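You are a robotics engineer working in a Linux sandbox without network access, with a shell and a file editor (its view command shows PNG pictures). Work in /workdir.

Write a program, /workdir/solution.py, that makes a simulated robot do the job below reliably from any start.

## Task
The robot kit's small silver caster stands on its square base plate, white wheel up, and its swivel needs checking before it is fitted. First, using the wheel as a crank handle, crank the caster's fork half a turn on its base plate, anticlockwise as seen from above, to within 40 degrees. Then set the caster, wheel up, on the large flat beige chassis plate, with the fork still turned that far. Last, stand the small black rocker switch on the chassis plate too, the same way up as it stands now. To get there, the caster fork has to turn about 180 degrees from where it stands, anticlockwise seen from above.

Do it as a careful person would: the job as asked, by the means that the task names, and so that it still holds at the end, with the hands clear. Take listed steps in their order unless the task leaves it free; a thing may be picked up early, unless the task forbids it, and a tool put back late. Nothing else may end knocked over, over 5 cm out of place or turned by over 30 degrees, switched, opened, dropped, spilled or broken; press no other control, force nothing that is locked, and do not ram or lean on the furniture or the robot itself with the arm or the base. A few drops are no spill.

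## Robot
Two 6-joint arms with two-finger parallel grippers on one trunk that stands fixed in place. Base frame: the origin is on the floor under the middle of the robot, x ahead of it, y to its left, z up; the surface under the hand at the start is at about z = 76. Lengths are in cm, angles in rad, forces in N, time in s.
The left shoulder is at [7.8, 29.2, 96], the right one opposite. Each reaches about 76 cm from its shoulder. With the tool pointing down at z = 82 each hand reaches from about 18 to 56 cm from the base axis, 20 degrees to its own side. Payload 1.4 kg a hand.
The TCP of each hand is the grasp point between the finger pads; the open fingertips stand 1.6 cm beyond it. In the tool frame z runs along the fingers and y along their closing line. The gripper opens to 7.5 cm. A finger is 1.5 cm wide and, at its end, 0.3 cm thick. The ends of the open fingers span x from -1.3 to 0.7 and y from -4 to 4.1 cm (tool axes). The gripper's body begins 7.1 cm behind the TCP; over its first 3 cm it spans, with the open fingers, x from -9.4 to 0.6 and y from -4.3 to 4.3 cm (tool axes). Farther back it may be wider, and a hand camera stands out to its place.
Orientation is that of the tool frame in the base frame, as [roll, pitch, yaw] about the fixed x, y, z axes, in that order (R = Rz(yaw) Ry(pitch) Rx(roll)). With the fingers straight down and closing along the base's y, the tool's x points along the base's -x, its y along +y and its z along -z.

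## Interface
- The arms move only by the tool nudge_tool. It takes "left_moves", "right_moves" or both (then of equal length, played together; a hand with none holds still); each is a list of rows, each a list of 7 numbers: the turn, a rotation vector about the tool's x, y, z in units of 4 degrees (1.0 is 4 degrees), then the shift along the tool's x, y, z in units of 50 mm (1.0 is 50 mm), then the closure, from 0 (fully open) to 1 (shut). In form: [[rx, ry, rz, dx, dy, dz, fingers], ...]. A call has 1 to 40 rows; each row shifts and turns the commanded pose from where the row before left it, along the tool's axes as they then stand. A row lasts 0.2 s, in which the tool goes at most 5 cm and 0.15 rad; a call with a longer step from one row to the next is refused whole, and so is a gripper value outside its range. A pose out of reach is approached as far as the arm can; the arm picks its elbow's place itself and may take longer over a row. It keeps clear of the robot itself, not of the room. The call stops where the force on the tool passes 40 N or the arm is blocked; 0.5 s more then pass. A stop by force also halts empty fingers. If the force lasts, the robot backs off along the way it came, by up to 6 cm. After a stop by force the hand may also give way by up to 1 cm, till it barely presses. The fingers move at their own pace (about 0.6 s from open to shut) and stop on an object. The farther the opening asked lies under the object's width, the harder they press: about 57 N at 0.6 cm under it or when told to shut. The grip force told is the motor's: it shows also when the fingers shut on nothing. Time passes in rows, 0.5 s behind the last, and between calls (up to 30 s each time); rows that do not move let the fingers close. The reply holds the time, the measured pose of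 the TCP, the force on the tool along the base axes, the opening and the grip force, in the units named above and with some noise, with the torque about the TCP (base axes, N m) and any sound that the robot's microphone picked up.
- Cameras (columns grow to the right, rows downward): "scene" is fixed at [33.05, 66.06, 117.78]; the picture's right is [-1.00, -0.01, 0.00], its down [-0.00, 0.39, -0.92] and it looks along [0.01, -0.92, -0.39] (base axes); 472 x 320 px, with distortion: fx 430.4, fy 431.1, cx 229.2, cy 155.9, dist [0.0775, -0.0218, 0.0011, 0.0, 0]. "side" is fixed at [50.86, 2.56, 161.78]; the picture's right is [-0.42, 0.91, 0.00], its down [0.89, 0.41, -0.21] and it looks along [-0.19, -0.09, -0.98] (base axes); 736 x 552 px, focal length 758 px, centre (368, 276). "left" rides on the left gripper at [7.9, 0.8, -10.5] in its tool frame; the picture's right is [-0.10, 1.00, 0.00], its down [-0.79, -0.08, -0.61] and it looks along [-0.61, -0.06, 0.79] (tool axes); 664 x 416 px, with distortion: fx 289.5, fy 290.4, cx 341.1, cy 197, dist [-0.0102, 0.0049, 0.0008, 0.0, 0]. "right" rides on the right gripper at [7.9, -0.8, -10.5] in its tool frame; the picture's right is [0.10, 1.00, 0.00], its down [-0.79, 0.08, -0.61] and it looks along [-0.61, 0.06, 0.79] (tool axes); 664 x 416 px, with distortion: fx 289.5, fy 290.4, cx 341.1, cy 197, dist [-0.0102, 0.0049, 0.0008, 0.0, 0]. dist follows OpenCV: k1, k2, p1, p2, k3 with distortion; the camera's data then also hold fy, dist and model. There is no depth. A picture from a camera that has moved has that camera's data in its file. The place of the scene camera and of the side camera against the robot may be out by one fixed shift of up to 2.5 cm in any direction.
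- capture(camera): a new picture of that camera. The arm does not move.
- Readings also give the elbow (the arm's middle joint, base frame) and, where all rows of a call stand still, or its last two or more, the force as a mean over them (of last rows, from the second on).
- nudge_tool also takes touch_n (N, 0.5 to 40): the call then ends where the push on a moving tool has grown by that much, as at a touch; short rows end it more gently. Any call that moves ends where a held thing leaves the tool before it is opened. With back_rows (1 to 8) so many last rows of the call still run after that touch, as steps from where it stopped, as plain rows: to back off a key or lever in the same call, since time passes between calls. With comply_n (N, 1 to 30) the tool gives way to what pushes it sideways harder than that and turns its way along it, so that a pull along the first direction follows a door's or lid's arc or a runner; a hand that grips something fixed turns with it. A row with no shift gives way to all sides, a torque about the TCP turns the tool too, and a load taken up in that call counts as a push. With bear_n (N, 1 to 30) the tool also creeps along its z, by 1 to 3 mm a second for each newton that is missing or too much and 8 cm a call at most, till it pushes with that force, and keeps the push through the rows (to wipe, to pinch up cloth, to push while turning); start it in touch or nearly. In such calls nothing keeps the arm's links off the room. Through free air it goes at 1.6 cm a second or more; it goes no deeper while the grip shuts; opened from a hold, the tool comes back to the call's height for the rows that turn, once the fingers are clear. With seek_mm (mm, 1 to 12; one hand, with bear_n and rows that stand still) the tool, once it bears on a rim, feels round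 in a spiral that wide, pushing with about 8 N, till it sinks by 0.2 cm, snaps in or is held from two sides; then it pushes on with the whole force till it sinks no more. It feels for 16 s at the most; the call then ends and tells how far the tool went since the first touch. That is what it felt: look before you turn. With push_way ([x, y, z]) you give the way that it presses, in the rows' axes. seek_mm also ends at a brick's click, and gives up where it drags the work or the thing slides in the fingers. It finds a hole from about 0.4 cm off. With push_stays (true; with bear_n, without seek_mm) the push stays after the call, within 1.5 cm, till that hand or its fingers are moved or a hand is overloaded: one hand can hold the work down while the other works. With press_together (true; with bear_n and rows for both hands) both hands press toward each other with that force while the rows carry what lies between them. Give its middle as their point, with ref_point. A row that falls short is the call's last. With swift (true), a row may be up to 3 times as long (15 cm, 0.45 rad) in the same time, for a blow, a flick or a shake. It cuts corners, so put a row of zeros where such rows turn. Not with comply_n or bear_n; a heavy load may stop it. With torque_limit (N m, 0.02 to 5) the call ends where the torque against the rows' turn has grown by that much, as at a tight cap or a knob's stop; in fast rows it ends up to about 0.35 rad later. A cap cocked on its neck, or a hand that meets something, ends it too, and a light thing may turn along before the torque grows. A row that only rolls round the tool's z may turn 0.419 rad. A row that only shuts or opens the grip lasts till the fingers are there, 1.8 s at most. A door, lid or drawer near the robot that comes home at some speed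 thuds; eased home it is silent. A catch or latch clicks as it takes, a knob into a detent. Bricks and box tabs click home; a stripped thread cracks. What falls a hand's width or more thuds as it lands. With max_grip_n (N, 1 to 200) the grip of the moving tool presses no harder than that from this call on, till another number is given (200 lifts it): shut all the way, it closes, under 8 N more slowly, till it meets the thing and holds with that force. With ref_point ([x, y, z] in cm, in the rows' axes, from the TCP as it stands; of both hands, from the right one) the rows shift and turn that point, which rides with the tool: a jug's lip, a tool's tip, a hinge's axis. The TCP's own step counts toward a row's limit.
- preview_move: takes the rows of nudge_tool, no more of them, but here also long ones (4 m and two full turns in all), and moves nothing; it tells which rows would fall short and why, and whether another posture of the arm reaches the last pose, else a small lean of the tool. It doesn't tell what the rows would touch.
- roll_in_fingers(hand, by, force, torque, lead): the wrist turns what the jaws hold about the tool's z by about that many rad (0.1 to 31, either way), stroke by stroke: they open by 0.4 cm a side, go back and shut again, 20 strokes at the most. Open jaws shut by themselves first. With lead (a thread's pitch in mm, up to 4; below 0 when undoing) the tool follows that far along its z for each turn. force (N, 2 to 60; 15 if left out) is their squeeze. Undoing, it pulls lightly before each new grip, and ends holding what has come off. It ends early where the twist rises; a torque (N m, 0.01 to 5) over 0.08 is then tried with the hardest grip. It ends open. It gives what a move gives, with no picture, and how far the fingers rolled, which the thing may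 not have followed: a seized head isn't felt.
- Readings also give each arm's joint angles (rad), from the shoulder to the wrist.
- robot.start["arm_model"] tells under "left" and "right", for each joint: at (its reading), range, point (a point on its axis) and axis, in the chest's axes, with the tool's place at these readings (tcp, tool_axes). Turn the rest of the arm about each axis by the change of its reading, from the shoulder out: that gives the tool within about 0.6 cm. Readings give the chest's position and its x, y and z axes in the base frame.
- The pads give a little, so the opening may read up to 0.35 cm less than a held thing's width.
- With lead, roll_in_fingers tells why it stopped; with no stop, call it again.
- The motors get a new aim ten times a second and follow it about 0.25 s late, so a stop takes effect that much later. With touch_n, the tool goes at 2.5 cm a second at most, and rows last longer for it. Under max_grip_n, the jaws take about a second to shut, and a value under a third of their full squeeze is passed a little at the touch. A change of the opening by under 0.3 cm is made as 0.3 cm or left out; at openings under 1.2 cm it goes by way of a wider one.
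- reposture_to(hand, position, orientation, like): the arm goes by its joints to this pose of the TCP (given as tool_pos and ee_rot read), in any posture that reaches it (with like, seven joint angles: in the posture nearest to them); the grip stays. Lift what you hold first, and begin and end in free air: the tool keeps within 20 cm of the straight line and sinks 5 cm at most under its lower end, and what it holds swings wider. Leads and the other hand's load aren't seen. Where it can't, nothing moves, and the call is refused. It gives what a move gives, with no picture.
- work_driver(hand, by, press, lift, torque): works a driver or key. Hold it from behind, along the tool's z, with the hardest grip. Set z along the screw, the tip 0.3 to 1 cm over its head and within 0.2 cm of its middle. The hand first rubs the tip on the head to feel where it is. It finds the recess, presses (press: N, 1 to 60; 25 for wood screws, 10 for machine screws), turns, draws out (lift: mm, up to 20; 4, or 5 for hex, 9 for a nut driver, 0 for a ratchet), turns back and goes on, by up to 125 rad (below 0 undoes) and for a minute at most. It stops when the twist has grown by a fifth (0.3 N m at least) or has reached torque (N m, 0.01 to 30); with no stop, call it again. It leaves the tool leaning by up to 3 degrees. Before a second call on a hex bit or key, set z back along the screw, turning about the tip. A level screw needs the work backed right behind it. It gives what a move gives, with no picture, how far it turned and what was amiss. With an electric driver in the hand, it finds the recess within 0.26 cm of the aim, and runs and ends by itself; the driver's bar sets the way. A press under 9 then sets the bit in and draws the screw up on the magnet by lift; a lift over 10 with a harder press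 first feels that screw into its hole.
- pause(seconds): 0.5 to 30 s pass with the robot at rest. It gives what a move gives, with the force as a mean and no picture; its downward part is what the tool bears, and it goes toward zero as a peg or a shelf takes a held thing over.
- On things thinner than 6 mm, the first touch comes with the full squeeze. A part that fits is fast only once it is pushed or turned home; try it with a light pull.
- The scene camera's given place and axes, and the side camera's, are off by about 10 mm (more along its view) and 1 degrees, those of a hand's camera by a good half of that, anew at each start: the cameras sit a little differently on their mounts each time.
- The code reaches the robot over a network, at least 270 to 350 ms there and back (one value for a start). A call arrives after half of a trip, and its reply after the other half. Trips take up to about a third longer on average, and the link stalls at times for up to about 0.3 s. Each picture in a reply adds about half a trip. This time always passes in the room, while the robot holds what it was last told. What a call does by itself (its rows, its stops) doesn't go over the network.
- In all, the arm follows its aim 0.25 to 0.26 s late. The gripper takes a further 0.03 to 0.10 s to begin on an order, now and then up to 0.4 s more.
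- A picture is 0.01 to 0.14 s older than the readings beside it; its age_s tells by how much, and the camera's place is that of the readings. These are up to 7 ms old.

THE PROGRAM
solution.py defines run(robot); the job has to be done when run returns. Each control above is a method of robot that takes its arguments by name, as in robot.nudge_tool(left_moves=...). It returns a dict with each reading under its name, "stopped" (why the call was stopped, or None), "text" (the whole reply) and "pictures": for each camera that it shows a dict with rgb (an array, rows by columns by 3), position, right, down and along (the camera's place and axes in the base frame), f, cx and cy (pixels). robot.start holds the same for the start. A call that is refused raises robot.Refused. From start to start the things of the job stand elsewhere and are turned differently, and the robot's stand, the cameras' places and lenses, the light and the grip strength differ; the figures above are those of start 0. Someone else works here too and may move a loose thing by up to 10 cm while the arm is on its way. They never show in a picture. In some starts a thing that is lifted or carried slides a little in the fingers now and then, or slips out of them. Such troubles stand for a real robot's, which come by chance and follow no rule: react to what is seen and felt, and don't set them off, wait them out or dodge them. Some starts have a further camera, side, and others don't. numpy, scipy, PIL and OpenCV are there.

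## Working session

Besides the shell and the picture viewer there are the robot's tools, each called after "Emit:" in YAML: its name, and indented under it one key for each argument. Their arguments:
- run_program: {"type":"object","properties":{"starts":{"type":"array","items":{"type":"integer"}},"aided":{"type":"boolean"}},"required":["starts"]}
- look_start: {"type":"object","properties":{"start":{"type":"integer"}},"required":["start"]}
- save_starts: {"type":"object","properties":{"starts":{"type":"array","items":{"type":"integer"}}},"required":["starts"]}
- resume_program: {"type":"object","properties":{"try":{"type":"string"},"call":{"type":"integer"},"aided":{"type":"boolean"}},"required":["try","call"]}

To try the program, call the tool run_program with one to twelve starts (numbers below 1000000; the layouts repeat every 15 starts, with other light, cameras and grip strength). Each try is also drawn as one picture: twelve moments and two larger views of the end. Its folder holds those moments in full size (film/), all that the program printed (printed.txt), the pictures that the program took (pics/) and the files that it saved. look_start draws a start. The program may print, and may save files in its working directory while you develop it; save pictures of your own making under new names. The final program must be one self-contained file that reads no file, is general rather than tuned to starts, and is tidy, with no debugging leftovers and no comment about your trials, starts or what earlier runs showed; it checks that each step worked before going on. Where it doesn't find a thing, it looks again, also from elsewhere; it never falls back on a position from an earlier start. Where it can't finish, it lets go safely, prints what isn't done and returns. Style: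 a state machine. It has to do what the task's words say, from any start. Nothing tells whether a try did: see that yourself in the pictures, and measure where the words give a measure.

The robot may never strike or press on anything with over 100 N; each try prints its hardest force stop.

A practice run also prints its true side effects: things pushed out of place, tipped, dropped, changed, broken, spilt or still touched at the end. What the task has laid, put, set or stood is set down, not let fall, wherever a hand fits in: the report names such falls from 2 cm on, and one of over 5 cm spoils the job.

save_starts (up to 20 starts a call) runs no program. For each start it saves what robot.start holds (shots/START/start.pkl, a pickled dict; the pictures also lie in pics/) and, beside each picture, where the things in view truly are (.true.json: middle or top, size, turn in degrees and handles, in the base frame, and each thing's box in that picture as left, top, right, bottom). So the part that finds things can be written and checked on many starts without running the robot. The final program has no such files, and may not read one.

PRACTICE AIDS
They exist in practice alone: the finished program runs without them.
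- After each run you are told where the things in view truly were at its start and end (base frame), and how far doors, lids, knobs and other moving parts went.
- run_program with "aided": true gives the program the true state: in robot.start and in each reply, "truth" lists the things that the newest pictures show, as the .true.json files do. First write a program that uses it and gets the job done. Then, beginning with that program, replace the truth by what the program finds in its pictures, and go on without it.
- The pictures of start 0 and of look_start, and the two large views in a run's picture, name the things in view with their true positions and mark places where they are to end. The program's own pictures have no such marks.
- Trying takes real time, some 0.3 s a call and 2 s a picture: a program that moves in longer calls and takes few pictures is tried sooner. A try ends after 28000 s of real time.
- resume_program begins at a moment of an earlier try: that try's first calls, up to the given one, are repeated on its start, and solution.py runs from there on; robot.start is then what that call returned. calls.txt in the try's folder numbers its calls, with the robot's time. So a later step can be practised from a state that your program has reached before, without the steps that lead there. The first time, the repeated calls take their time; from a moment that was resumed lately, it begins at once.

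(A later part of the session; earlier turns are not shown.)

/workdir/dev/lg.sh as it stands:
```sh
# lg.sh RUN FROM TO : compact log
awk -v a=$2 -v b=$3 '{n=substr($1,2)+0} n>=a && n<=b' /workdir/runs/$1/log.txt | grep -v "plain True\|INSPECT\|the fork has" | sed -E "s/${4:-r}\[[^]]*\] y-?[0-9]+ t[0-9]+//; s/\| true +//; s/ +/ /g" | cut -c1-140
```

Emit:
run_program:
  starts: [135,136,137,138,139,140,141,142,143,144,147,149]
  aided: true

```text
start 135: the program ran to its end; ended at 415 s after 234 calls; force stops 0; side effects: none; picture: runs/029_start135/film.png
truly, at the start (base frame, cm): caster fork middle [41.4, 8.0, 76.7], turned to -0.0 degrees (shut 0.0, open 360.0); caster middle [41.3, 8.1, 76.1], turned -110.0 degrees; chassis plate middle [45.4, -6.9, 76.1], turned -71.0 degrees; rocker switch middle [49.5, 9.6, 76.7], turned 26.0 degrees; caster wheel middle [42.5, 7.2, 78.0], turned to 0.0 degrees (shut 0.0, open 360.0); rocker middle [49.5, 9.6, 77.5], turned to 11.0 degrees (shut 11.0, open -11.0); sprung contact middle [65.0, 16.2, 78.9], slid to 0.0 (shut 0.0, open 0.3); test key middle [65.6, 10.6, 78.3], slid to -0.0 (shut 0.0, open 0.3); wire offcut middle [63.8, -8.2, 77.5], turned -104.0 degrees; battery clip middle [64.0, 31.2, 76.3], turned -95.0 degrees; wire offcut middle [65.0, -8.5, 77.5], turned -92.0 degrees; steel parts dish middle [65.0, -8.5, 78.1], turned -90.0 degrees; cell tester middle [67.5, 13.2, 77.6], turned -90.0 degrees; battery lead middle [63.6, 34.8, 76.2]; wire offcut middle [66.2, -8.8, 77.5], turned -80.0 degrees; ribbon end middle [67.7, 27.2, 76.3], turned to -0.0 degrees (shut 0.0, open 75.0)
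truly, at the end (base frame, cm): caster fork middle [43.9, -3.1, 77.0], turned to 176.1 degrees (shut 0.0, open 360.0); caster middle [44.0, -3.2, 76.4], turned -110.0 degrees; chassis plate middle [45.3, -6.9, 76.1], turned -71.0 degrees; rocker switch middle [47.4, -12.0, 77.0], turned 11.0 degrees; pliers middle [46.8, -51.8, 76.8], turned -20.0 degrees; sponge middle [41.0, -66.0, 77.6]; rocker middle [47.4, -12.0, 77.8], turned to 11.0 degrees (shut 11.0, open -11.0); solder reel middle [67.2, -37.6, 77.3], turned -90.0 degrees; kitchen scale tare button middle [50.4, -70.5, 77.9], slid to -0.0 (shut 0.0, open 0.2); kitchen scale middle [59.0, -65.0, 76.9], turned -90.0 degrees; soldering tile middle [66.5, -26.5, 76.3], turned -88.0 degrees; ribbon end middle [67.8, 28.7, 76.3], turned to -0.0 degrees (shut 0.0, open 75.0); ribbon end middle [67.7, 27.2, 76.3], turned to -0.0 degrees (shut 0.0, open 75.0); caster wheel middle [42.8, -2.2, 78.4], turned to -161.3 degrees (shut 0.0, open 360.0); sprung contact middle [65.0, 16.2, 78.9], slid to 0.0 (shut 0.0, open 0.3); ribbon span middle [70.6, 29.1, 76.4], turned to -0.7 degrees (shut 0.0, open 75.0)
truly, parts that move: caster fork turns from 0 (shut) to 360 (open) degrees: -0 at the start, -0 to 180.3 on the way, 176.1 at the end; caster wheel turns from 0 (shut) to 360 (open) degrees: 0 at the start, -360.5 to 77.7 on the way, -161.3 at the end; rocker turns from 11 (shut) to -11 (open) degrees: 11 at the start, 11 to 11 on the way, 11 at the end; sprung contact slides from 0 (shut) to 3 (open) mm: 0 at the start, 0 to 0 on the way, 0 at the end; test key slides from 0 (shut) to 3 (open) mm: -0 at the start, -0 to -0 on the way, -0 at the end; ribbon end turns from 0 (shut) to 75 (open) degrees: -0 at the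 start, -0 to -0 on the way, -0 at the end; ribbon end turns from 0 (shut) to 75 (open) degrees: -0 at the start, -0 to -0 on the way, -0 at the end; ribbon end turns from 0 (shut) to 75 (open) degrees: -0 at the start, -0 to -0 on the way, -0 at the end
SURVEY CRANK 0 (l0) CRANK 54 (l0) CRANK 117 (l0) CASTER (l15) SWITCH (l10) SWITCH (r10) CHECK Done: the fork is turned by 173 degrees; both parts stand on the plate. cpu 34

start 136: the program ran to its end; ended at 468 s after 273 calls; force stops 0; side effects: none; picture: runs/029_start136/film.png
truly, at the start (base frame, cm): caster fork middle [50.7, 21.0, 76.7], turned to -0.0 degrees (shut 0.0, open 360.0); caster middle [50.6, 21.1, 76.1], turned -104.0 degrees; chassis plate middle [56.5, -19.6, 76.1], turned -78.0 degrees; rocker switch middle [46.8, 2.8, 76.7], turned -122.0 degrees; rocker middle [46.8, 2.8, 77.5], turned to 11.0 degrees (shut 11.0, open -11.0); caster wheel middle [51.9, 20.3, 78.0], turned to 0.0 degrees (shut 0.0, open 360.0)
truly, at the end (base frame, cm): caster fork middle [56.3, -18.3, 77.0], turned to 185.4 degrees (shut 0.0, open 360.0); caster middle [56.4, -18.2, 76.4], turned -32.0 degrees; chassis plate middle [56.5, -19.6, 76.1], turned -78.0 degrees; rocker switch middle [57.8, -25.7, 77.0], turned -152.0 degrees; pliers middle [56.8, -51.8, 76.8], turned -20.0 degrees; rocker middle [57.8, -25.7, 77.8], turned to 11.0 degrees (shut 11.0, open -11.0); caster wheel middle [55.4, -19.3, 78.4], turned to -151.8 degrees (shut 0.0, open 360.0); sponge middle [51.0, -66.0, 77.6]
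truly, parts that move: caster fork turns from 0 (shut) to 360 (open) degrees: -0 at the start, -0 to 189.8 on the way, 185.4 at the end; rocker turns from 11 (shut) to -11 (open) degrees: 11 at the start, 11 to 11 on the way, 11 at the end; caster wheel turns from 0 (shut) to 360 (open) degrees: 0 at the start, -152.5 to 0 on the way, -151.8 at the end; sprung contact slides from 0 (shut) to 3 (open) mm: 0 at the start, 0 to 0 on the way, 0 at the end; test key slides from 0 (shut) to 3 (open) mm: -0 at the start, -0 to -0 on the way, -0 at the end; ribbon end turns from 0 (shut) to 75 (open) degrees: -0 at the start, -0 to -0 on the way, -0 at the end; ribbon end turns from 0 (shut) to 75 (open) degrees: -0 at the start, -0 to -0 on the way, -0 at the end; ribbon span turns from 0 (shut) to 75 (open) degrees: -0.8 at the start, -0.8 to -0.8 on the way, -0.8 at the end
SURVEY CRANK 0 (l0) CRANK 61 (l5) CRANK 116 (l5) CASTER (l10) CASTER (r25) SWITCH (r20) CHECK Done: the fork is turned by 179 degrees; both parts stand on the plate. cpu 33

start 137: the program ran to its end; ended at 500 s after 297 calls; force stops 0; side effects: none; picture: runs/029_start137/film.png
truly, at the start (base frame, cm): caster fork middle [58.9, 14.2, 76.7], turned to -0.0 degrees (shut 0.0, open 360.0); caster middle [59.0, 14.1, 76.1], turned 70.0 degrees; chassis plate middle [46.1, -17.8, 76.1], turned 27.0 degrees; rocker switch middle [49.3, 12.2, 76.7], turned -148.0 degrees; rocker middle [49.3, 12.2, 77.5], turned to 11.0 degrees (shut 11.0, open -11.0); caster wheel middle [57.8, 15.0, 78.0], turned to 0.0 degrees (shut 0.0, open 360.0); sprung contact middle [70.0, 16.2, 78.9], slid to 0.0 (shut 0.0, open 0.3); battery clip middle [69.0, 31.2, 76.3], turned -95.0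 degrees; battery lead middle [68.6, 34.8, 76.2]; test key middle [70.6, 10.6, 78.3], slid to -0.0 (shut 0.0, open 0.3); wire offcut middle [68.8, -8.2, 77.5], turned -104.0 degrees; ribbon end middle [72.7, 27.2, 76.3], turned to -0.0 degrees (shut 0.0, open 75.0); wire offcut middle [70.0, -8.5, 77.5], turned -92.0 degrees; ribbon end middle [72.8, 28.7, 76.3], turned to -0.0 degrees (shut 0.0, open 75.0); cell tester middle [72.5, 13.2, 77.6], turned -90.0 degrees; steel parts dish middle [70.0, -8.5, 78.1], turned -90.0 degrees
truly, at the end (base frame, cm): caster fork middle [44.4, -19.2, 77.0], turned to 184.0 degrees (shut 0.0, open 360.0); caster middle [44.3, -19.1, 76.4], turned 77.0 degrees; chassis plate middle [45.8, -18.1, 76.1], turned 27.0 degrees; rocker switch middle [50.6, -15.3, 77.0], turned -151.0 degrees; pliers middle [51.8, -51.8, 76.8], turned -20.0 degrees; caster wheel middle [45.6, -19.8, 78.3], turned to 62.4 degrees (shut 0.0, open 360.0); sponge middle [46.0, -66.0, 77.6]; rocker middle [50.6, -15.3, 77.8], turned to 11.0 degrees (shut 11.0, open -11.0); battery lead middle [68.6, 34.8, 76.2]; kitchen scale tare button middle [55.4, -70.5, 77.9], slid to -0.0 (shut 0.0, open 0.2); battery clip middle [69.0, 31.2, 76.3], turned -95.0 degrees; 9 volt battery middle [70.7, 42.3, 76.8], turned -90.0 degrees; barrel plug middle [71.4, 37.5, 76.4], turned -89.0 degrees; solder reel middle [72.2, -37.6, 77.3], turned -90.0 degrees; kitchen scale middle [64.0, -65.0, 76.9], turned -90.0 degrees
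truly, parts that move: caster fork turns from 0 (shut) to 360 (open) degrees: -0 at the start, -0 to 185.5 on the way, 184 at the end; rocker turns from 11 (shut) to -11 (open) degrees: 11 at the start, 11 to 11 on the way, 11 at the end; caster wheel turns from 0 (shut) to 360 (open) degrees: 0 at the start, 0 to 149.8 on the way, 62.4 at the end; sprung contact slides from 0 (shut) to 3 (open) mm: 0 at the start, 0 to 0 on the way, 0 at the end; test key slides from 0 (shut) to 3 (open) mm: -0 at the start, -0 to -0 on the way, -0 at the end; ribbon end turns from 0 (shut) to 75 (open) degrees: -0 at the start, -0 to -0 on the way, -0 at the end; ribbon end turns from 0 (shut) to 75 (open) degrees: -0 at the start, -0 to -0 on the way, -0 at the end; ribbon span turns from 0 (shut) to 75 (open) degrees: -0.8 at the start, -0.8 to -0.8 on the way, -0.8 at the end
SURVEY MAKE_ROOM (l20) CRANK 1 (r0) CRANK 55 (r0) CRANK 125 (r5) CASTER (r10) SWITCH (l10) SWITCH (r0) CHECK Done: the fork is turned by 179 degrees; both parts stand on the plate. cpu 40

start 138: the program ran to its end; ended at 454 s after 268 calls; force stops 0; side effects: none; picture: runs/029_start138/film.png
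truly, at the start (base frame, cm): caster fork middle [50.5, -9.0, 76.7], turned to -0.0 degrees (shut 0.0, open 360.0); caster middle [50.4, -8.9, 76.1], turned -125.0 degrees; chassis plate middle [47.0, -19.6, 76.1], turned -1.0 degrees; rocker switch middle [52.6, -3.2, 76.7], turned 15.0 degrees; caster wheel middle [51.3, -10.1, 78.0], turned to 0.0 degrees (shut 0.0, open 360.0); rocker middle [52.6, -3.2, 77.5], turned to 11.0 degrees (shut 11.0, open -11.0); wire offcut middle [68.8, -13.2, 77.5], turned -104.0 degrees; wire offcut middle [70.0, -13.5, 77.5], turned -92.0 degrees; steel parts dish middle [70.0, -13.5, 78.1], turned -90.0 degrees
truly, at the end (base frame, cm): caster fork middle [45.5, -19.5, 77.0], turned to 176.9 degrees (shut 0.0, open 360.0); caster middle [45.6, -19.7, 76.4], turned -129.0 degrees; chassis plate middle [47.0, -19.6, 76.1], turned -1.0 degrees; rocker switch middle [53.1, -19.7, 77.0], turned 15.0 degrees; caster wheel middle [44.9, -18.4, 78.4], turned to 224.6 degrees (shut 0.0, open 360.0); pliers middle [51.8, -56.8, 76.8], turned -20.0 degrees; rocker middle [53.1, -19.7, 77.8], turned to 11.0 degrees (shut 11.0, open -11.0); sponge middle [46.0, -71.0, 77.6]; battery lead middle [68.6, 29.8, 76.2]; AA battery middle [70.3, 41.2, 76.7], turned 0.0 degrees; AA battery middle [70.3, 42.6, 76.7], turned 0.0 degrees; AA battery middle [70.3, 44.1, 76.7], turned 0.0 degrees; 9 volt battery middle [70.7, 37.3, 76.8], turned -90.0 degrees; AA battery middle [70.3, 45.5, 76.7], turned 0.0 degrees; red lead middle [69.7, 50.8, 77.1]; solder reel middle [72.2, -42.6, 77.3], turned -90.0 degrees
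truly, parts that move: caster fork turns from 0 (shut) to 360 (open) degrees: -0 at the start, -0.5 to 178.5 on the way, 176.9 at the end; caster wheel turns from 0 (shut) to 360 (open) degrees: 0 at the start, 0 to 227.9 on the way, 224.6 at the end; rocker turns from 11 (shut) to -11 (open) degrees: 11 at the start, 11 to 11 on the way, 11 at the end; sprung contact slides from 0 (shut) to 3 (open) mm: 0 at the start, 0 to 0 on the way, 0 at the end; test key slides from 0 (shut) to 3 (open) mm: -0 at the start, -0 to -0 on the way, -0 at the end; ribbon end turns from 0 (shut) to 75 (open) degrees: -0 at the start, -0 to -0 on the way, -0 at the end; ribbon end turns from 0 (shut) to 75 (open) degrees: -0 at the start, -0 to -0 on the way, -0 at the end; ribbon span turns from 0 (shut) to 75 (open) degrees: -0.8 at the start, -0.8 to -0.8 on the way, -0.8 at the end
SURVEY CRANK 0 (r10) MAKE_ROOM (r20) CRANK 65 (r0) CRANK 105 (r5) CRANK 137 (r5) CASTER (r0) SWITCH (r20) CHECK Done: the fork is turned by 179 degrees; both parts stand on the plate. cpu 35

start 139: the program ran to its end; ended at 526 s after 311 calls; force stops 0; side effects: none; picture: runs/029_start139/film.png
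truly, at the start (base frame, cm): caster fork middle [42.2, 5.9, 76.7], turned to -0.0 degrees (shut 0.0, open 360.0); caster middle [42.3, 6.0, 76.1], turned 171.0 degrees; chassis plate middle [44.6, -20.4, 76.1], turned 105.0 degrees; rocker switch middle [48.1, 0.5, 76.7], turned 136.0 degrees; caster wheel middle [41.6, 4.6, 78.0], turned to 0.0 degrees (shut 0.0, open 360.0); rocker middle [48.1, 0.5, 77.5], turned to 11.0 degrees (shut 11.0, open -11.0); sprung contact middle [65.0, 11.2, 78.9], slid to 0.0 (shut 0.0, open 0.3); test key middle [65.6, 5.6, 78.3], slid to -0.0 (shut 0.0, open 0.3); cell tester middle [67.5, 8.2, 77.6], turned -90.0 degrees; battery clip middle [64.0, 26.2, 76.3], turned -95.0 degrees; battery lead middle [63.6, 29.8, 76.2]; ribbon end middle [67.7, 22.2, 76.3], turned to -0.0 degrees (shut 0.0, open 75.0); steel parts dish middle [65.0, -13.5, 78.1], turned -90.0 degrees; cross screwdriver middle [70.0, -0.5, 77.5], turned -4.0 degrees; ribbon span middle [70.6, 22.8, 76.4], turned to -0.8 degrees (shut 0.0, open 75.0); barrel plug middle [66.4, 32.5, 76.4], turned -89.0 degrees
truly, at the end (base frame, cm): caster fork middle [45.6, -22.1, 77.0], turned to 183.4 degrees (shut 0.0, open 360.0); caster middle [45.6, -22.3, 76.4], turned -159.0 degrees; chassis plate middle [44.5, -20.3, 76.1], turned 105.0 degrees; rocker switch middle [43.6, -15.0, 77.0], turned 123.0 degrees; caster wheel middle [45.4, -20.8, 78.3], turned to 59.6 degrees (shut 0.0, open 360.0); pliers middle [46.8, -56.8, 76.8], turned -20.0 degrees; rocker middle [43.6, -15.0, 77.8], turned to 11.0 degrees (shut 11.0, open -11.0); sponge middle [41.0, -71.0, 77.6]; battery lead middle [63.6, 29.8, 76.2]; AA battery middle [65.3, 45.5, 76.7], turned 0.0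 degrees; red lead middle [64.7, 50.8, 77.1]; solder reel middle [67.2, -42.6, 77.3], turned -90.0 degrees; battery clip middle [64.0, 26.2, 76.3], turned -95.0 degrees; soldering tile middle [66.5, -31.5, 76.3], turned -88.0 degrees; battery holder middle [65.3, 51.3, 76.7], turned -90.0 degrees; servo plug middle [68.8, 30.8, 76.1], turned -80.0 degrees
truly, parts that move: caster fork turns from 0 (shut) to 360 (open) degrees: -0 at the start, -0 to 184.5 on the way, 183.4 at the end; caster wheel turns from 0 (shut) to 360 (open) degrees: 0 at the start, -136.9 to 59.6 on the way, 59.6 at the end; rocker turns from 11 (shut) to -11 (open) degrees: 11 at the start, 11 to 11 on the way, 11 at the end; sprung contact slides from 0 (shut) to 3 (open) mm: 0 at the start, 0 to 0 on the way, 0 at the end; test key slides from 0 (shut) to 3 (open) mm: -0 at the start, -0 to -0 on the way, -0 at the end; ribbon end turns from 0 (shut) to 75 (open) degrees: -0 at the start, -0 to -0 on the way, -0 at the end; ribbon span turns from 0 (shut) to 75 (open) degrees: -0.8 at the start, -0.8 to -0.8 on the way, -0.8 at the end; ribbon end turns from 0 (shut) to 75 (open) degrees: -0 at the start, -0 to -0 on the way, -0 at the end
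SURVEY CRANK 0 (l5) CRANK 61 (l0) CRANK 118 (l5) CASTER (r20) SB: the caster has been moved; CASTER (l5) SB: the left arm stopped in row 3 (left hand): the held thing left the; CRANK 153 (l0) CASTER (r15) SWITCH (r15) ? CHECK Done: the fork is turned by 185 degrees; both parts stand on the plate. cpu 48

start 140: the program ran to its end; ended at 506 s after 306 calls; force stops 0; side effects: none; picture: runs/029_start140/film.png
truly, at the start (base frame, cm): caster fork middle [54.9, -0.8, 76.7], turned to -0.0 degrees (shut 0.0, open 360.0); caster middle [54.8, -0.8, 76.1], turned -75.0 degrees; chassis plate middle [46.2, -18.7, 76.1], turned 157.0 degrees; rocker switch middle [38.8, 10.4, 76.7], turned 19.0 degrees; rocker middle [38.8, 10.4, 77.5], turned to 11.0 degrees (shut 11.0, open -11.0); caster wheel middle [56.3, -0.9, 78.0], turned to 0.0 degrees (shut 0.0, open 360.0); wire offcut middle [68.8, -13.2, 77.5], turned -104.0 degrees; wire offcut middle [70.0, -13.5, 77.5], turned -92.0 degrees; steel parts dish middle [70.0, -13.5, 78.1], turned -90.0 degrees; wire offcut middle [71.2, -13.8, 77.5], turned -80.0 degrees; soldering tile middle [71.5, -31.5, 76.3], turned -88.0 degrees; sprung contact middle [70.0, 11.2, 78.9], slid to 0.0 (shut 0.0, open 0.3); test key middle [70.6, 5.6, 78.3], slid to -0.0 (shut 0.0, open 0.3); pliers middle [51.8, -56.8, 76.8], turned -20.0 degrees; battery clip middle [69.0, 26.2, 76.3], turned -95.0 degrees; cell tester middle [72.5, 8.2, 77.6], turned -90.0 degrees
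truly, at the end (base frame, cm): caster fork middle [48.3, -19.5, 77.0], turned to 199.2 degrees (shut 0.0, open 360.0); caster middle [48.4, -19.4, 76.4], turned -58.0 degrees; chassis plate middle [46.2, -18.7, 76.1], turned 157.0 degrees; rocker switch middle [41.0, -16.9, 77.0], turned -10.0 degrees; caster wheel middle [47.2, -20.3, 78.3], turned to -203.2 degrees (shut 0.0, open 360.0); rocker middle [41.0, -16.9, 77.8], turned to 11.0 degrees (shut 11.0, open -11.0); pliers middle [51.8, -56.8, 76.8], turned -20.0 degrees; sponge middle [46.0, -71.0, 77.6]; battery lead middle [68.6, 29.8, 76.2]; solder reel middle [72.2, -42.6, 77.3], turned -90.0 degrees; battery clip middle [69.0, 26.2, 76.3], turned -95.0 degrees; soldering tile middle [71.5, -31.5, 76.3], turned -88.0 degrees; barrel plug middle [71.4, 32.5, 76.4], turned -89.0 degrees
truly, parts that move: caster fork turns from 0 (shut) to 360 (open) degrees: -0 at the start, -12.7 to 199.2 on the way, 199.2 at the end; rocker turns from 11 (shut) to -11 (open) degrees: 11 at the start, 11 to 11 on the way, 11 at the end; caster wheel turns from 0 (shut) to 360 (open) degrees: 0 at the start, -203.7 to 12.4 on the way, -203.2 at the end; sprung contact slides from 0 (shut) to 3 (open) mm: 0 at the start, 0 to 0 on the way, 0 at the end; test key slides from 0 (shut) to 3 (open) mm: -0 at the start, -0 to -0 on the way, -0 at the end; ribbon end turns from 0 (shut) to 75 (open) degrees: -0 at the start, -0 to -0 on the way, -0 at the end; ribbon end turns from 0 (shut) to 75 (open) degrees: -0 at the start, -0 to -0 on the way, -0 at the end; ribbon span turns from 0 (shut) to 75 (open) degrees: -0.8 at the start, -0.8 to -0.8 on the way, -0.8 at the end
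SURVEY MAKE_ROOM (r30) SB: the caster has been moved; MAKE_ROOM (r40) CRANK -10 (l10) CRANK 50 (r5) CRANK 89 (r5) CRANK 134 (r5) CASTER (r5) SWITCH (r15) CHECK Done: the fork is turned by 199 degrees; both parts stand on the plate. cpu 41

start 141: the program ran to its end; ended at 512 s after 297 calls; force stops 0; side effects: none; picture: runs/029_start141/film.png
truly, at the start (base frame, cm): caster fork middle [46.6, 11.2, 76.7], turned to -0.0 degrees (shut 0.0, open 360.0); caster middle [46.6, 11.1, 76.1], turned 35.0 degrees; chassis plate middle [47.3, -11.9, 76.1], turned 83.0 degrees; rocker switch middle [47.1, 5.7, 76.7], turned -70.0 degrees; caster wheel middle [46.1, 12.5, 78.0], turned to 0.0 degrees (shut 0.0, open 360.0); rocker middle [47.1, 5.7, 77.5], turned to 11.0 degrees (shut 11.0, open -11.0); sprung contact middle [65.0, 16.2, 78.9], slid to 0.0 (shut 0.0, open 0.3); battery clip middle [64.0, 31.2, 76.3], turned -95.0 degrees; battery lead middle [63.6, 34.8, 76.2]; test key middle [65.6, 10.6, 78.3], slid to -0.0 (shut 0.0, open 0.3); wire offcut middle [63.8, -8.2, 77.5], turned -104.0 degrees; ribbon end middle [67.7, 27.2, 76.3], turned to -0.0 degrees (shut 0.0, open 75.0); ribbon end middle [67.8, 28.7, 76.3], turned to -0.0 degrees (shut 0.0, open 75.0); wire offcut middle [65.0, -8.5, 77.5], turned -92.0 degrees; cell tester middle [67.5, 13.2, 77.6], turned -90.0 degrees; steel parts dish middle [65.0, -8.5, 78.1], turned -90.0 degrees
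truly, at the end (base frame, cm): caster fork middle [47.1, -13.6, 77.0], turned to 181.5 degrees (shut 0.0, open 360.0); caster middle [47.1, -13.5, 76.4], turned 31.0 degrees; chassis plate middle [47.3, -11.9, 76.1], turned 83.0 degrees; rocker switch middle [48.5, -5.7, 77.0], turned -100.0 degrees; pliers middle [46.8, -51.8, 76.8], turned -20.0 degrees; sponge middle [41.0, -66.0, 77.6]; caster wheel middle [47.5, -14.9, 78.4], turned to -27.6 degrees (shut 0.0, open 360.0); battery lead middle [63.6, 34.8, 76.2]; 9 volt battery middle [65.7, 42.3, 76.8], turned -90.0 degrees; battery clip middle [64.0, 31.2, 76.3], turned -95.0 degrees; AA battery middle [65.3, 46.2, 76.7], turned 0.0 degrees; AA battery middle [65.3, 47.6, 76.7], turned 0.0 degrees; solder reel middle [67.2, -37.6, 77.3], turned -90.0 degrees; kitchen scale tare button middle [50.4, -70.5, 77.9], slid to -0.0 (shut 0.0, open 0.2); barrel plug middle [66.4, 37.5, 76.4], turned -89.0 degrees; kitchen scale middle [59.0, -65.0, 76.9], turned -90.0 degrees
truly, parts that move: caster fork turns from 0 (shut) to 360 (open) degrees: -0 at the start, -6.8 to 184.3 on the way, 181.5 at the end; caster wheel turns from 0 (shut) to 360 (open) degrees: 0 at the start, -33.1 to 107.7 on the way, -27.6 at the end; rocker turns from 11 (shut) to -11 (open) degrees: 11 at the start, 11 to 11 on the way, 11 at the end; sprung contact slides from 0 (shut) to 3 (open) mm: 0 at the start, 0 to 0 on the way, 0 at the end; test key slides from 0 (shut) to 3 (open) mm: -0 at the start, -0 to -0 on the way, -0 at the end; ribbon end turns from 0 (shut) to 75 (open) degrees: -0 at the start, -0 to -0 on the way, -0 at the end; ribbon end turns from 0 (shut) to 75 (open) degrees: -0 at the start, -0 to -0 on the way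, -0 at the end; ribbon span turns from 0 (shut) to 75 (open) degrees: -0.8 at the start, -0.8 to -0.8 on the way, -0.8 at the end
SURVEY MAKE_ROOM (l5) CRANK -4 (l0) CRANK 49 (l0) CRANK 98 (l0) CRANK 145 (l0) CASTER (r15) SB: the caster has been moved; CASTER (r25) CRANK 144 (r5) SWITCH (r20) ? CHECK Done: the fork is turned by 185 degrees; both parts stand on the plate. cpu 46

start 142: the program ran to its end; ended at 568 s after 307 calls; force stops 0; side effects: none; picture: runs/029_start142/film.png
truly, at the start (base frame, cm): caster fork middle [60.4, 20.9, 76.7], turned to -0.0 degrees (shut 0.0, open 360.0); caster middle [60.5, 20.8, 76.1], turned 44.0 degrees; chassis plate middle [48.8, -21.4, 76.1], turned -122.0 degrees; rocker switch middle [41.9, 12.7, 76.7], turned 50.0 degrees; rocker middle [41.9, 12.7, 77.5], turned to 11.0 degrees (shut 11.0, open -11.0); steel parts dish middle [70.0, -8.5, 78.1], turned -90.0 degrees; red lead middle [69.7, 55.8, 77.1]
truly, at the end (base frame, cm): caster fork middle [50.2, -19.7, 77.0], turned to 184.3 degrees (shut 0.0, open 360.0); caster middle [50.2, -19.6, 76.4], turned 13.0 degrees; chassis plate middle [48.7, -21.4, 76.1], turned -122.0 degrees; rocker switch middle [45.8, -26.4, 77.0], turned 48.0 degrees; rocker middle [45.8, -26.4, 77.8], turned to 11.0 degrees (shut 11.0, open -11.0); pliers middle [51.8, -51.7, 76.8], turned -20.0 degrees; caster wheel middle [50.2, -21.1, 78.4], turned to 615.1 degrees (shut 0.0, open 360.0); sponge middle [46.0, -66.0, 77.6]; battery lead middle [68.6, 34.8, 76.2]; kitchen scale tare button middle [55.4, -70.5, 77.9], slid to -0.0 (shut 0.0, open 0.2); battery clip middle [69.0, 31.2, 76.3], turned -95.0 degrees; 9 volt battery middle [70.7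, 42.3, 76.8], turned -90.0 degrees; AA battery middle [70.3, 46.2, 76.7], turned 0.0 degrees; AA battery middle [70.3, 47.7, 76.7], turned 0.0 degrees; AA battery middle [70.3, 49.1, 76.7], turned 0.0 degrees; solder reel middle [72.2, -37.6, 77.3], turned -90.0 degrees
truly, parts that move: caster fork turns from 0 (shut) to 360 (open) degrees: -0 at the start, -3.8 to 184.3 on the way, 184.3 at the end; rocker turns from 11 (shut) to -11 (open) degrees: 11 at the start, 11 to 11 on the way, 11 at the end; caster wheel turns from 0 (shut) to 360 (open) degrees: 0 at the start, -152.6 to 616.7 on the way, 615.1 at the end; sprung contact slides from 0 (shut) to 3 (open) mm: 0 at the start, 0 to 0 on the way, 0 at the end; test key slides from 0 (shut) to 3 (open) mm: -0 at the start, -0 to -0 on the way, -0 at the end; ribbon end turns from 0 (shut) to 75 (open) degrees: -0 at the start, -0 to -0 on the way, -0 at the end; ribbon end turns from 0 (shut) to 75 (open) degrees: -0 at the start, -0 to -0 on the way, -0 at the end; ribbon end turns from 0 (shut) to 75 (open) degrees: -0 at the start, -0 to -0 on the way, -0 at the end
SURVEY CRANK 0 (l20) MAKE_ROOM (l20) CRANK 37 (r0) CRANK 82 (l5) SB: the caster has been moved; CRANK 69 (r0) CRANK 125 (r0) CASTER (r5) SWITCH (r20) CHECK Done: the fork is turned by 184 degrees; both parts stand on the plate. cpu 49

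start 143: the program ran to its end; ended at 376 s after 213 calls; force stops 0; side effects: none; picture: runs/029_start143/film.png
truly, at the start (base frame, cm): caster fork middle [38.1, 10.3, 76.7], turned to -0.0 degrees (shut 0.0, open 360.0); caster middle [38.2, 10.2, 76.1], turned 39.0 degrees; chassis plate middle [41.9, -13.6, 76.1], turned -120.0 degrees; rocker switch middle [51.6, 1.2, 76.7], turned 110.0 degrees; caster wheel middle [37.6, 11.6, 78.0], turned to 0.0 degrees (shut 0.0, open 360.0); rocker middle [51.6, 1.2, 77.5], turned to 11.0 degrees (shut 11.0, open -11.0); sprung contact middle [65.0, 16.2, 78.9], slid to 0.0 (shut 0.0, open 0.3); test key middle [65.6, 10.6, 78.3], slid to -0.0 (shut 0.0, open 0.3); cell tester middle [67.5, 13.2, 77.6], turned -90.0 degrees; battery clip middle [64.0, 31.2, 76.3], turned -95.0 degrees; battery lead middle [63.6, 34.8, 76.2]; ribbon end middle [67.7, 27.2, 76.3], turned to -0.0 degrees (shut 0.0, open 75.0); ribbon end middle [67.8, 28.7, 76.3], turned to -0.0 degrees (shut 0.0, open 75.0); cross screwdriver middle [70.0, 4.5, 77.5], turned -4.0 degrees; steel parts dish middle [65.0, -8.5, 78.1], turned -90.0 degrees; ribbon span middle [70.6, 27.8, 76.4], turned to -0.8 degrees (shut 0.0, open 75.0)
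truly, at the end (base frame, cm): caster fork middle [43.5, -12.7, 77.0], turned to 181.2 degrees (shut 0.0, open 360.0); caster middle [43.5, -12.5, 76.4], turned 28.0 degrees; chassis plate middle [42.1, -14.4, 76.1], turned -117.0 degrees; rocker switch middle [39.9, -19.7, 77.0], turned 115.0 degrees; pliers middle [46.8, -51.8, 76.8], turned -20.0 degrees; rocker middle [39.9, -19.7, 77.8], turned to 11.0 degrees (shut 11.0, open -11.0); sponge middle [41.0, -66.0, 77.6]; caster wheel middle [43.8, -14.0, 78.3], turned to 375.3 degrees (shut 0.0, open 360.0); solder reel middle [67.2, -37.6, 77.3], turned -90.0 degrees; kitchen scale tare button middle [50.4, -70.5, 77.9], slid to -0.0 (shut 0.0, open 0.2); red lead middle [64.7, 55.8, 77.1]; kitchen scale middle [59.0, -65.0, 76.9], turned -90.0 degrees; soldering tile middle [66.5, -26.5, 76.3], turned -88.0 degrees; battery holder middle [65.3, 56.3, 76.7], turned -90.0 degrees; ribbon end middle [67.8, 28.7, 76.3], turned to -0.0 degrees (shut 0.0, open 75.0); ribbon end middle [67.7, 27.2, 76.3], turned to -0.0 degrees (shut 0.0, open 75.0)
truly, parts that move: caster fork turns from 0 (shut) to 360 (open) degrees: -0 at the start, -0 to 181.3 on the way, 181.2 at the end; caster wheel turns from 0 (shut) to 360 (open) degrees: 0 at the start, 0 to 376 on the way, 375.3 at the end; rocker turns from 11 (shut) to -11 (open) degrees: 11 at the start, 11 to 11 on the way, 11 at the end; sprung contact slides from 0 (shut) to 3 (open) mm: 0 at the start, 0 to 0 on the way, 0 at the end; test key slides from 0 (shut) to 3 (open) mm: -0 at the start, -0 to -0 on the way, -0 at the end; ribbon end turns from 0 (shut) to 75 (open) degrees: -0 at the start, -0 to -0 on the way, -0 at the end; ribbon end turns from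 0 (shut) to 75 (open) degrees: -0 at the start, -0 to -0 on the way, -0 at the end; ribbon span turns from 0 (shut) to 75 (open) degrees: -0.8 at the start, -0.8 to -0.8 on the way, -0.8 at the end
SURVEY CRANK 0 (l0) CRANK 53 (l0) CRANK 117 (l0) CASTER (r15) SWITCH (r20) ? CHECK Done: the fork is turned by 179 degrees; both parts stand on the plate. cpu 33

start 144: the program ran to its end; ended at 452 s after 265 calls; force stops 0; side effects: none; picture: runs/029_start144/film.png
truly, at the start (base frame, cm): caster fork middle [50.2, 7.2, 76.7], turned to -0.0 degrees (shut 0.0, open 360.0); caster middle [50.1, 7.3, 76.1], turned -96.0 degrees; chassis plate middle [53.0, -12.7, 76.1], turned -90.0 degrees; rocker switch middle [43.8, -4.9, 76.7], turned 144.0 degrees; rocker middle [43.8, -4.9, 77.5], turned to 11.0 degrees (shut 11.0, open -11.0); caster wheel middle [51.5, 6.7, 78.0], turned to 0.0 degrees (shut 0.0, open 360.0); wire offcut middle [68.8, -8.2, 77.5], turned -104.0 degrees; wire offcut middle [70.0, -8.5, 77.5], turned -92.0 degrees; steel parts dish middle [70.0, -8.5, 78.1], turned -90.0 degrees
truly, at the end (base frame, cm): caster fork middle [54.0, -9.6, 77.0], turned to 183.5 degrees (shut 0.0, open 360.0); caster middle [54.2, -9.7, 76.4], turned -115.0 degrees; chassis plate middle [53.0, -12.8, 76.1], turned -90.0 degrees; rocker switch middle [53.2, -18.7, 77.0], turned 144.0 degrees; pliers middle [51.8, -51.8, 76.8], turned -20.0 degrees; sponge middle [46.0, -66.0, 77.6]; rocker middle [53.2, -18.7, 77.8], turned to 11.0 degrees (shut 11.0, open -11.0); caster wheel middle [53.0, -8.8, 78.3], turned to 462.9 degrees (shut 0.0, open 360.0); kitchen scale tare button middle [55.4, -70.5, 77.9], slid to -0.0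 (shut 0.0, open 0.2); battery clip middle [69.0, 31.2, 76.3], turned -95.0 degrees; solder reel middle [72.2, -37.6, 77.3], turned -90.0 degrees; kitchen scale middle [64.0, -65.0, 76.9], turned -90.0 degrees
truly, parts that move: caster fork turns from 0 (shut) to 360 (open) degrees: -0 at the start, -0 to 183.5 on the way, 183.5 at the end; rocker turns from 11 (shut) to -11 (open) degrees: 11 at the start, 11 to 11 on the way, 11 at the end; caster wheel turns from 0 (shut) to 360 (open) degrees: 0 at the start, -151.2 to 463.2 on the way, 462.9 at the end; test key slides from 0 (shut) to 3 (open) mm: -0 at the start, -0 to -0 on the way, -0 at the end; ribbon end turns from 0 (shut) to 75 (open) degrees: -0 at the start, -0 to -0 on the way, -0 at the end; sprung contact slides from 0 (shut) to 3 (open) mm: 0 at the start, 0 to 0 on the way, 0 at the end; run key slides from 0 (shut) to 3 (open) mm: -0 at the start, -0 to -0 on the way, -0 at the end; kitchen scale tare button slides from 0 (shut) to 2 (open) mm: -0 at the start, -0 to -0 on the way, -0 at the end
SURVEY MAKE_ROOM (l20) CRANK 1 (l0) CRANK 59 (l0) CRANK 114 (l0) CRANK 142 (l0) CASTER (l30) SWITCH (r10) CHECK Done: the fork is turned by 181 degrees; both parts stand on the plate. cpu 38

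start 147: the program ran to its end; ended at 1294 s after 450 calls; force stops 0; side effects: none; picture: runs/029_start147/film.png
truly, at the start (base frame, cm): caster fork middle [65.9, 5.7, 76.7], turned to -0.0 degrees (shut 0.0, open 360.0); caster middle [66.0, 5.7, 76.1], turned 88.0 degrees; chassis plate middle [57.4, -8.5, 76.1], turned -86.0 degrees; rocker switch middle [44.0, -3.2, 76.7], turned -89.0 degrees; rocker middle [44.0, -3.2, 77.5], turned to 11.0 degrees (shut 11.0, open -11.0)
truly, at the end (base frame, cm): caster fork middle [69.7, 0.8, 76.7], turned to -85.2 degrees (shut 0.0, open 360.0); caster middle [69.6, 0.8, 76.1], turned 16.0 degrees; chassis plate middle [57.4, -8.5, 76.1], turned -86.0 degrees; rocker switch middle [44.0, -3.2, 76.7], turned -89.0 degrees; pliers middle [56.8, -51.8, 76.8], turned -20.0 degrees; sponge middle [51.0, -66.0, 77.6]; rocker middle [44.0, -3.2, 77.5], turned to 11.0 degrees (shut 11.0, open -11.0)
truly, parts that move: caster fork turns from 0 (shut) to 360 (open) degrees: -0 at the start, -85.2 to -0 on the way, -85.2 at the end; rocker turns from 11 (shut) to -11 (open) degrees: 11 at the start, 11 to 11 on the way, 11 at the end; caster wheel turns from 0 (shut) to 360 (open) degrees: 0 at the start, -3097.6 to 0 on the way, -3097.6 at the end; test key slides from 0 (shut) to 3 (open) mm: -0 at the start, -0 to -0 on the way, -0 at the end; ribbon end turns from 0 (shut) to 75 (open) degrees: -0 at the start, -0 to -0 on the way, -0 at the end; ribbon end turns from 0 (shut) to 75 (open) degrees: -0 at the start, -0 to -0 on the way, -0 at the end; ribbon span turns from 0 (shut) to 75 (open) degrees: -0.8 at the start, -0.8 to -0.8 on the way, -0.8 at the end; sprung contact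 slides from 0 (shut) to 3 (open) mm: 0 at the start, 0 to 0 on the way, 0 at the end
SURVEY MAKE_ROOM (l40) SB: the left fingers closed to 1.40 cm instead of 1.9 cm; MAKE_ROOM (l40) SB: the left fingers closed to 1.46 cm instead of 1.9 cm; ? MAKE_ROOM SB: no hand can take the thing further; SURVEY SB: the caster is not in sight; SURVEY SB: the caster is not in sight; SURVEY SB: the caster is not in sight; SURVEY SB: the caster is not in sight; SURVEY SB: the caster is not in sight; SURVEY SB: the caster is not in sight; SURVEY SB: the caster is not in sight; SURVEY SB: the caster is not in sight; SURVEY SB: the caster is not in sight; SURVEY SB: the caster is not in sight; SURVEY SB: the caster is not in sight; SURVEY SB: the caster is not in sight; SURVEY SB: the caster is not in sight; SURVEY SB: the caster is not in sight; SURVEY SB: the caster is not in sight; SURVEY SB: the caster is not in sight; SURVEY SB: the caster is not in sight; SURVEY SB: the caster is not i cpu 439

start 149: the program ran to its end; ended at 601 s after 349 calls; force stops 0; side effects: none; picture: runs/029_start149/film.png
truly, at the start (base frame, cm): caster fork middle [50.5, 17.8, 76.7], turned to -0.0 degrees (shut 0.0, open 360.0); caster middle [50.5, 17.9, 76.1], turned -171.0 degrees; chassis plate middle [53.7, -14.2, 76.1], turned -24.0 degrees; rocker switch middle [51.4, 4.3, 76.7], turned -173.0 degrees; rocker middle [51.4, 4.3, 77.5], turned to 11.0 degrees (shut 11.0, open -11.0); caster wheel middle [50.3, 16.4, 78.0], turned to 0.0 degrees (shut 0.0, open 360.0)
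truly, at the end (base frame, cm): caster fork middle [50.6, -13.8, 77.0], turned to 168.1 degrees (shut 0.0, open 360.0); caster middle [50.7, -13.9, 76.4], turned -112.0 degrees; chassis plate middle [53.8, -14.1, 76.1], turned -24.0 degrees; rocker switch middle [59.6, -16.5, 77.0], turned -172.0 degrees; pliers middle [56.8, -46.7, 76.8], turned -20.0 degrees; sponge middle [51.0, -61.0, 77.6]; caster wheel middle [49.7, -12.8, 78.3], turned to -225.2 degrees (shut 0.0, open 360.0); rocker middle [59.6, -16.5, 77.8], turned to 11.0 degrees (shut 11.0, open -11.0); kitchen scale tare button middle [60.4, -65.5, 77.9], slid to -0.0 (shut 0.0, open 0.2)
truly, parts that move: caster fork turns from 0 (shut) to 360 (open) degrees: -0 at the start, -8.7 to 178.7 on the way, 168.1 at the end; rocker turns from 11 (shut) to -11 (open) degrees: 11 at the start, 11 to 11 on the way, 11 at the end; caster wheel turns from 0 (shut) to 360 (open) degrees: 0 at the start, -367.2 to 13.2 on the way, -225.2 at the end; sprung contact slides from 0 (shut) to 3 (open) mm: 0 at the start, 0 to 0 on the way, 0 at the end; test key slides from 0 (shut) to 3 (open) mm: -0 at the start, -0 to -0 on the way, -0 at the end; ribbon end turns from 0 (shut) to 75 (open) degrees: -0 at the start, -0 to -0 on the way, -0 at the end; ribbon end turns from 0 (shut) to 75 (open) degrees: -0 at the start, -0 to -0 on the way, -0 at the end; ribbon end turns from 0 (shut) to 75 (open) degrees: -0 at the start, -0 to -0 on the way, -0 at the end
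SURVEY CRANK 0 (l5) SB: the caster is not where it was; SURVEY CRANK -3 (l10) CRANK 50 (l15) MAKE_ROOM (l20) CRANK 86 (l0) CRANK 134 (l5) CRANK 132 (l5) CASTER (l30) SWITCH (r30) CHECK Done: the fork is turned by 164 degrees; both parts stand on the plate. cpu 48
```

```bash
cd /workdir && sh dev/lg.sh 029_start147 0 110 r | cut -c1-200 | head -36
```

```text
[0] SURVEY
[20] plate 7 (array([56.75, -8. ]), 276) [0.76 1. ] ([57.4, -8.5], -86.0)
[20] survey caster [63.89 5.91 76.32] [166. 96.] sc 1.08 mg 0.04 switch [43.66 -2.53 76.13] [93.] sc 1.35 mg 0.82 (array([56.75, -8. ]), 276
[23] look 8 l z91.1 caster [65. 6.07 76.03] [161. 89.] sc 0.97 mg 0.09 c[66.0, 5.7, 76.1] y88 t0 f-0
[23] MAKE_ROOM
[23] grasp left caster turn 180 askew 0 lean 40 width 1.9
[27] look 9 l z83.7 caster [64.82 6.46 76.03] [159. 88.] sc 0.93 mg 0.10 c[66.0, 5.7, 76.1] y88 t0 f-0
[31] look 10 l z81.2 caster [64.84 6.43 76.03] [155. 83.] sc 0.82 mg 0.01 c[66.0, 5.7, 76.1] y88 t0 f-0
[33] look 11 l z81.1 caster [64.8 6.66 76.03] [159. 86.] sc 0.91 mg 0.07 c[66.0, 5.7, 76.1] y88 t0 f-0
[40] look 12 l z80.8 caster [64.68 6.24 76.03] [154. -1.] sc 0.86 mg 0.04 c[66.0, 5.7, 76.1] y88 t0 f-0
[49] setback: the left fingers closed to 1.40 cm instead of 1.9 cm
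[58] look 13 l z91.3 caster [65.13 5.55 76.03] [-214. -281.] sc 1.05 mg 0.19 c[66.1, 4.8, 76.1] y77 t0 f-4
[58] MAKE_ROOM
[58] grasp left caster turn 180 askew 0 lean 40 width 1.9
[62] look 14 l z83.7 caster [64.93 5.62 76.03] [-215. -280.] sc 1.00 mg 0.09 c[66.1, 4.8, 76.1] y77 t0 f-4
[65] look 15 l z81.1 caster [65.02 5.7 76.03] [-214. -283.] sc 0.85 mg 0.09 c[66.1, 4.8, 76.1] y77 t0 f-4
[67] look 16 l z81.1 caster [64.98 5.73 76.03] [-215. -283.] sc 0.85 mg 0.05 c[66.1, 4.8, 76.1] y77 t0 f-4
[69] look 17 l z81.0 caster [65.05 5.8 76.03] [-215. -281.] sc 0.85 mg 0.05 c[66.1, 4.8, 76.1] y77 t0 f-4
[77] setback: the left fingers closed to 1.46 cm instead of 1.9 cm
[86] look 18 l z90.6 caster [68.14 1.69 76.03] [-357. -161.] sc 0.98 mg 0.41 c[69.6, 0.8, 76.1] y16 t0 f-85
[86] plain False swivel -6
[89] look 19 r z92.6 caster [68.67 1.41 76.26] [-353. -162.] sc 0.89 mg 0.10 c[69.6, 0.8, 76.1] y16 t0 f-85
[89] MAKE_ROOM
[89] setback: no hand can take the thing further
[89] SURVEY
[109] plate 27 (array([57. , -8.25]), 273) [0.74 1. ] ([57.4, -8.5], -86.0)
[109] survey caster [68.67 1.41 76.26] [-353. -162.] sc 0.89 mg 0.10 switch [43.66 -2.53 76.13] [93.] sc 1.35 mg 0.82 (array([57. , -8.25]),
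[109] setback: the caster is not in sight
[109] SURVEY
```

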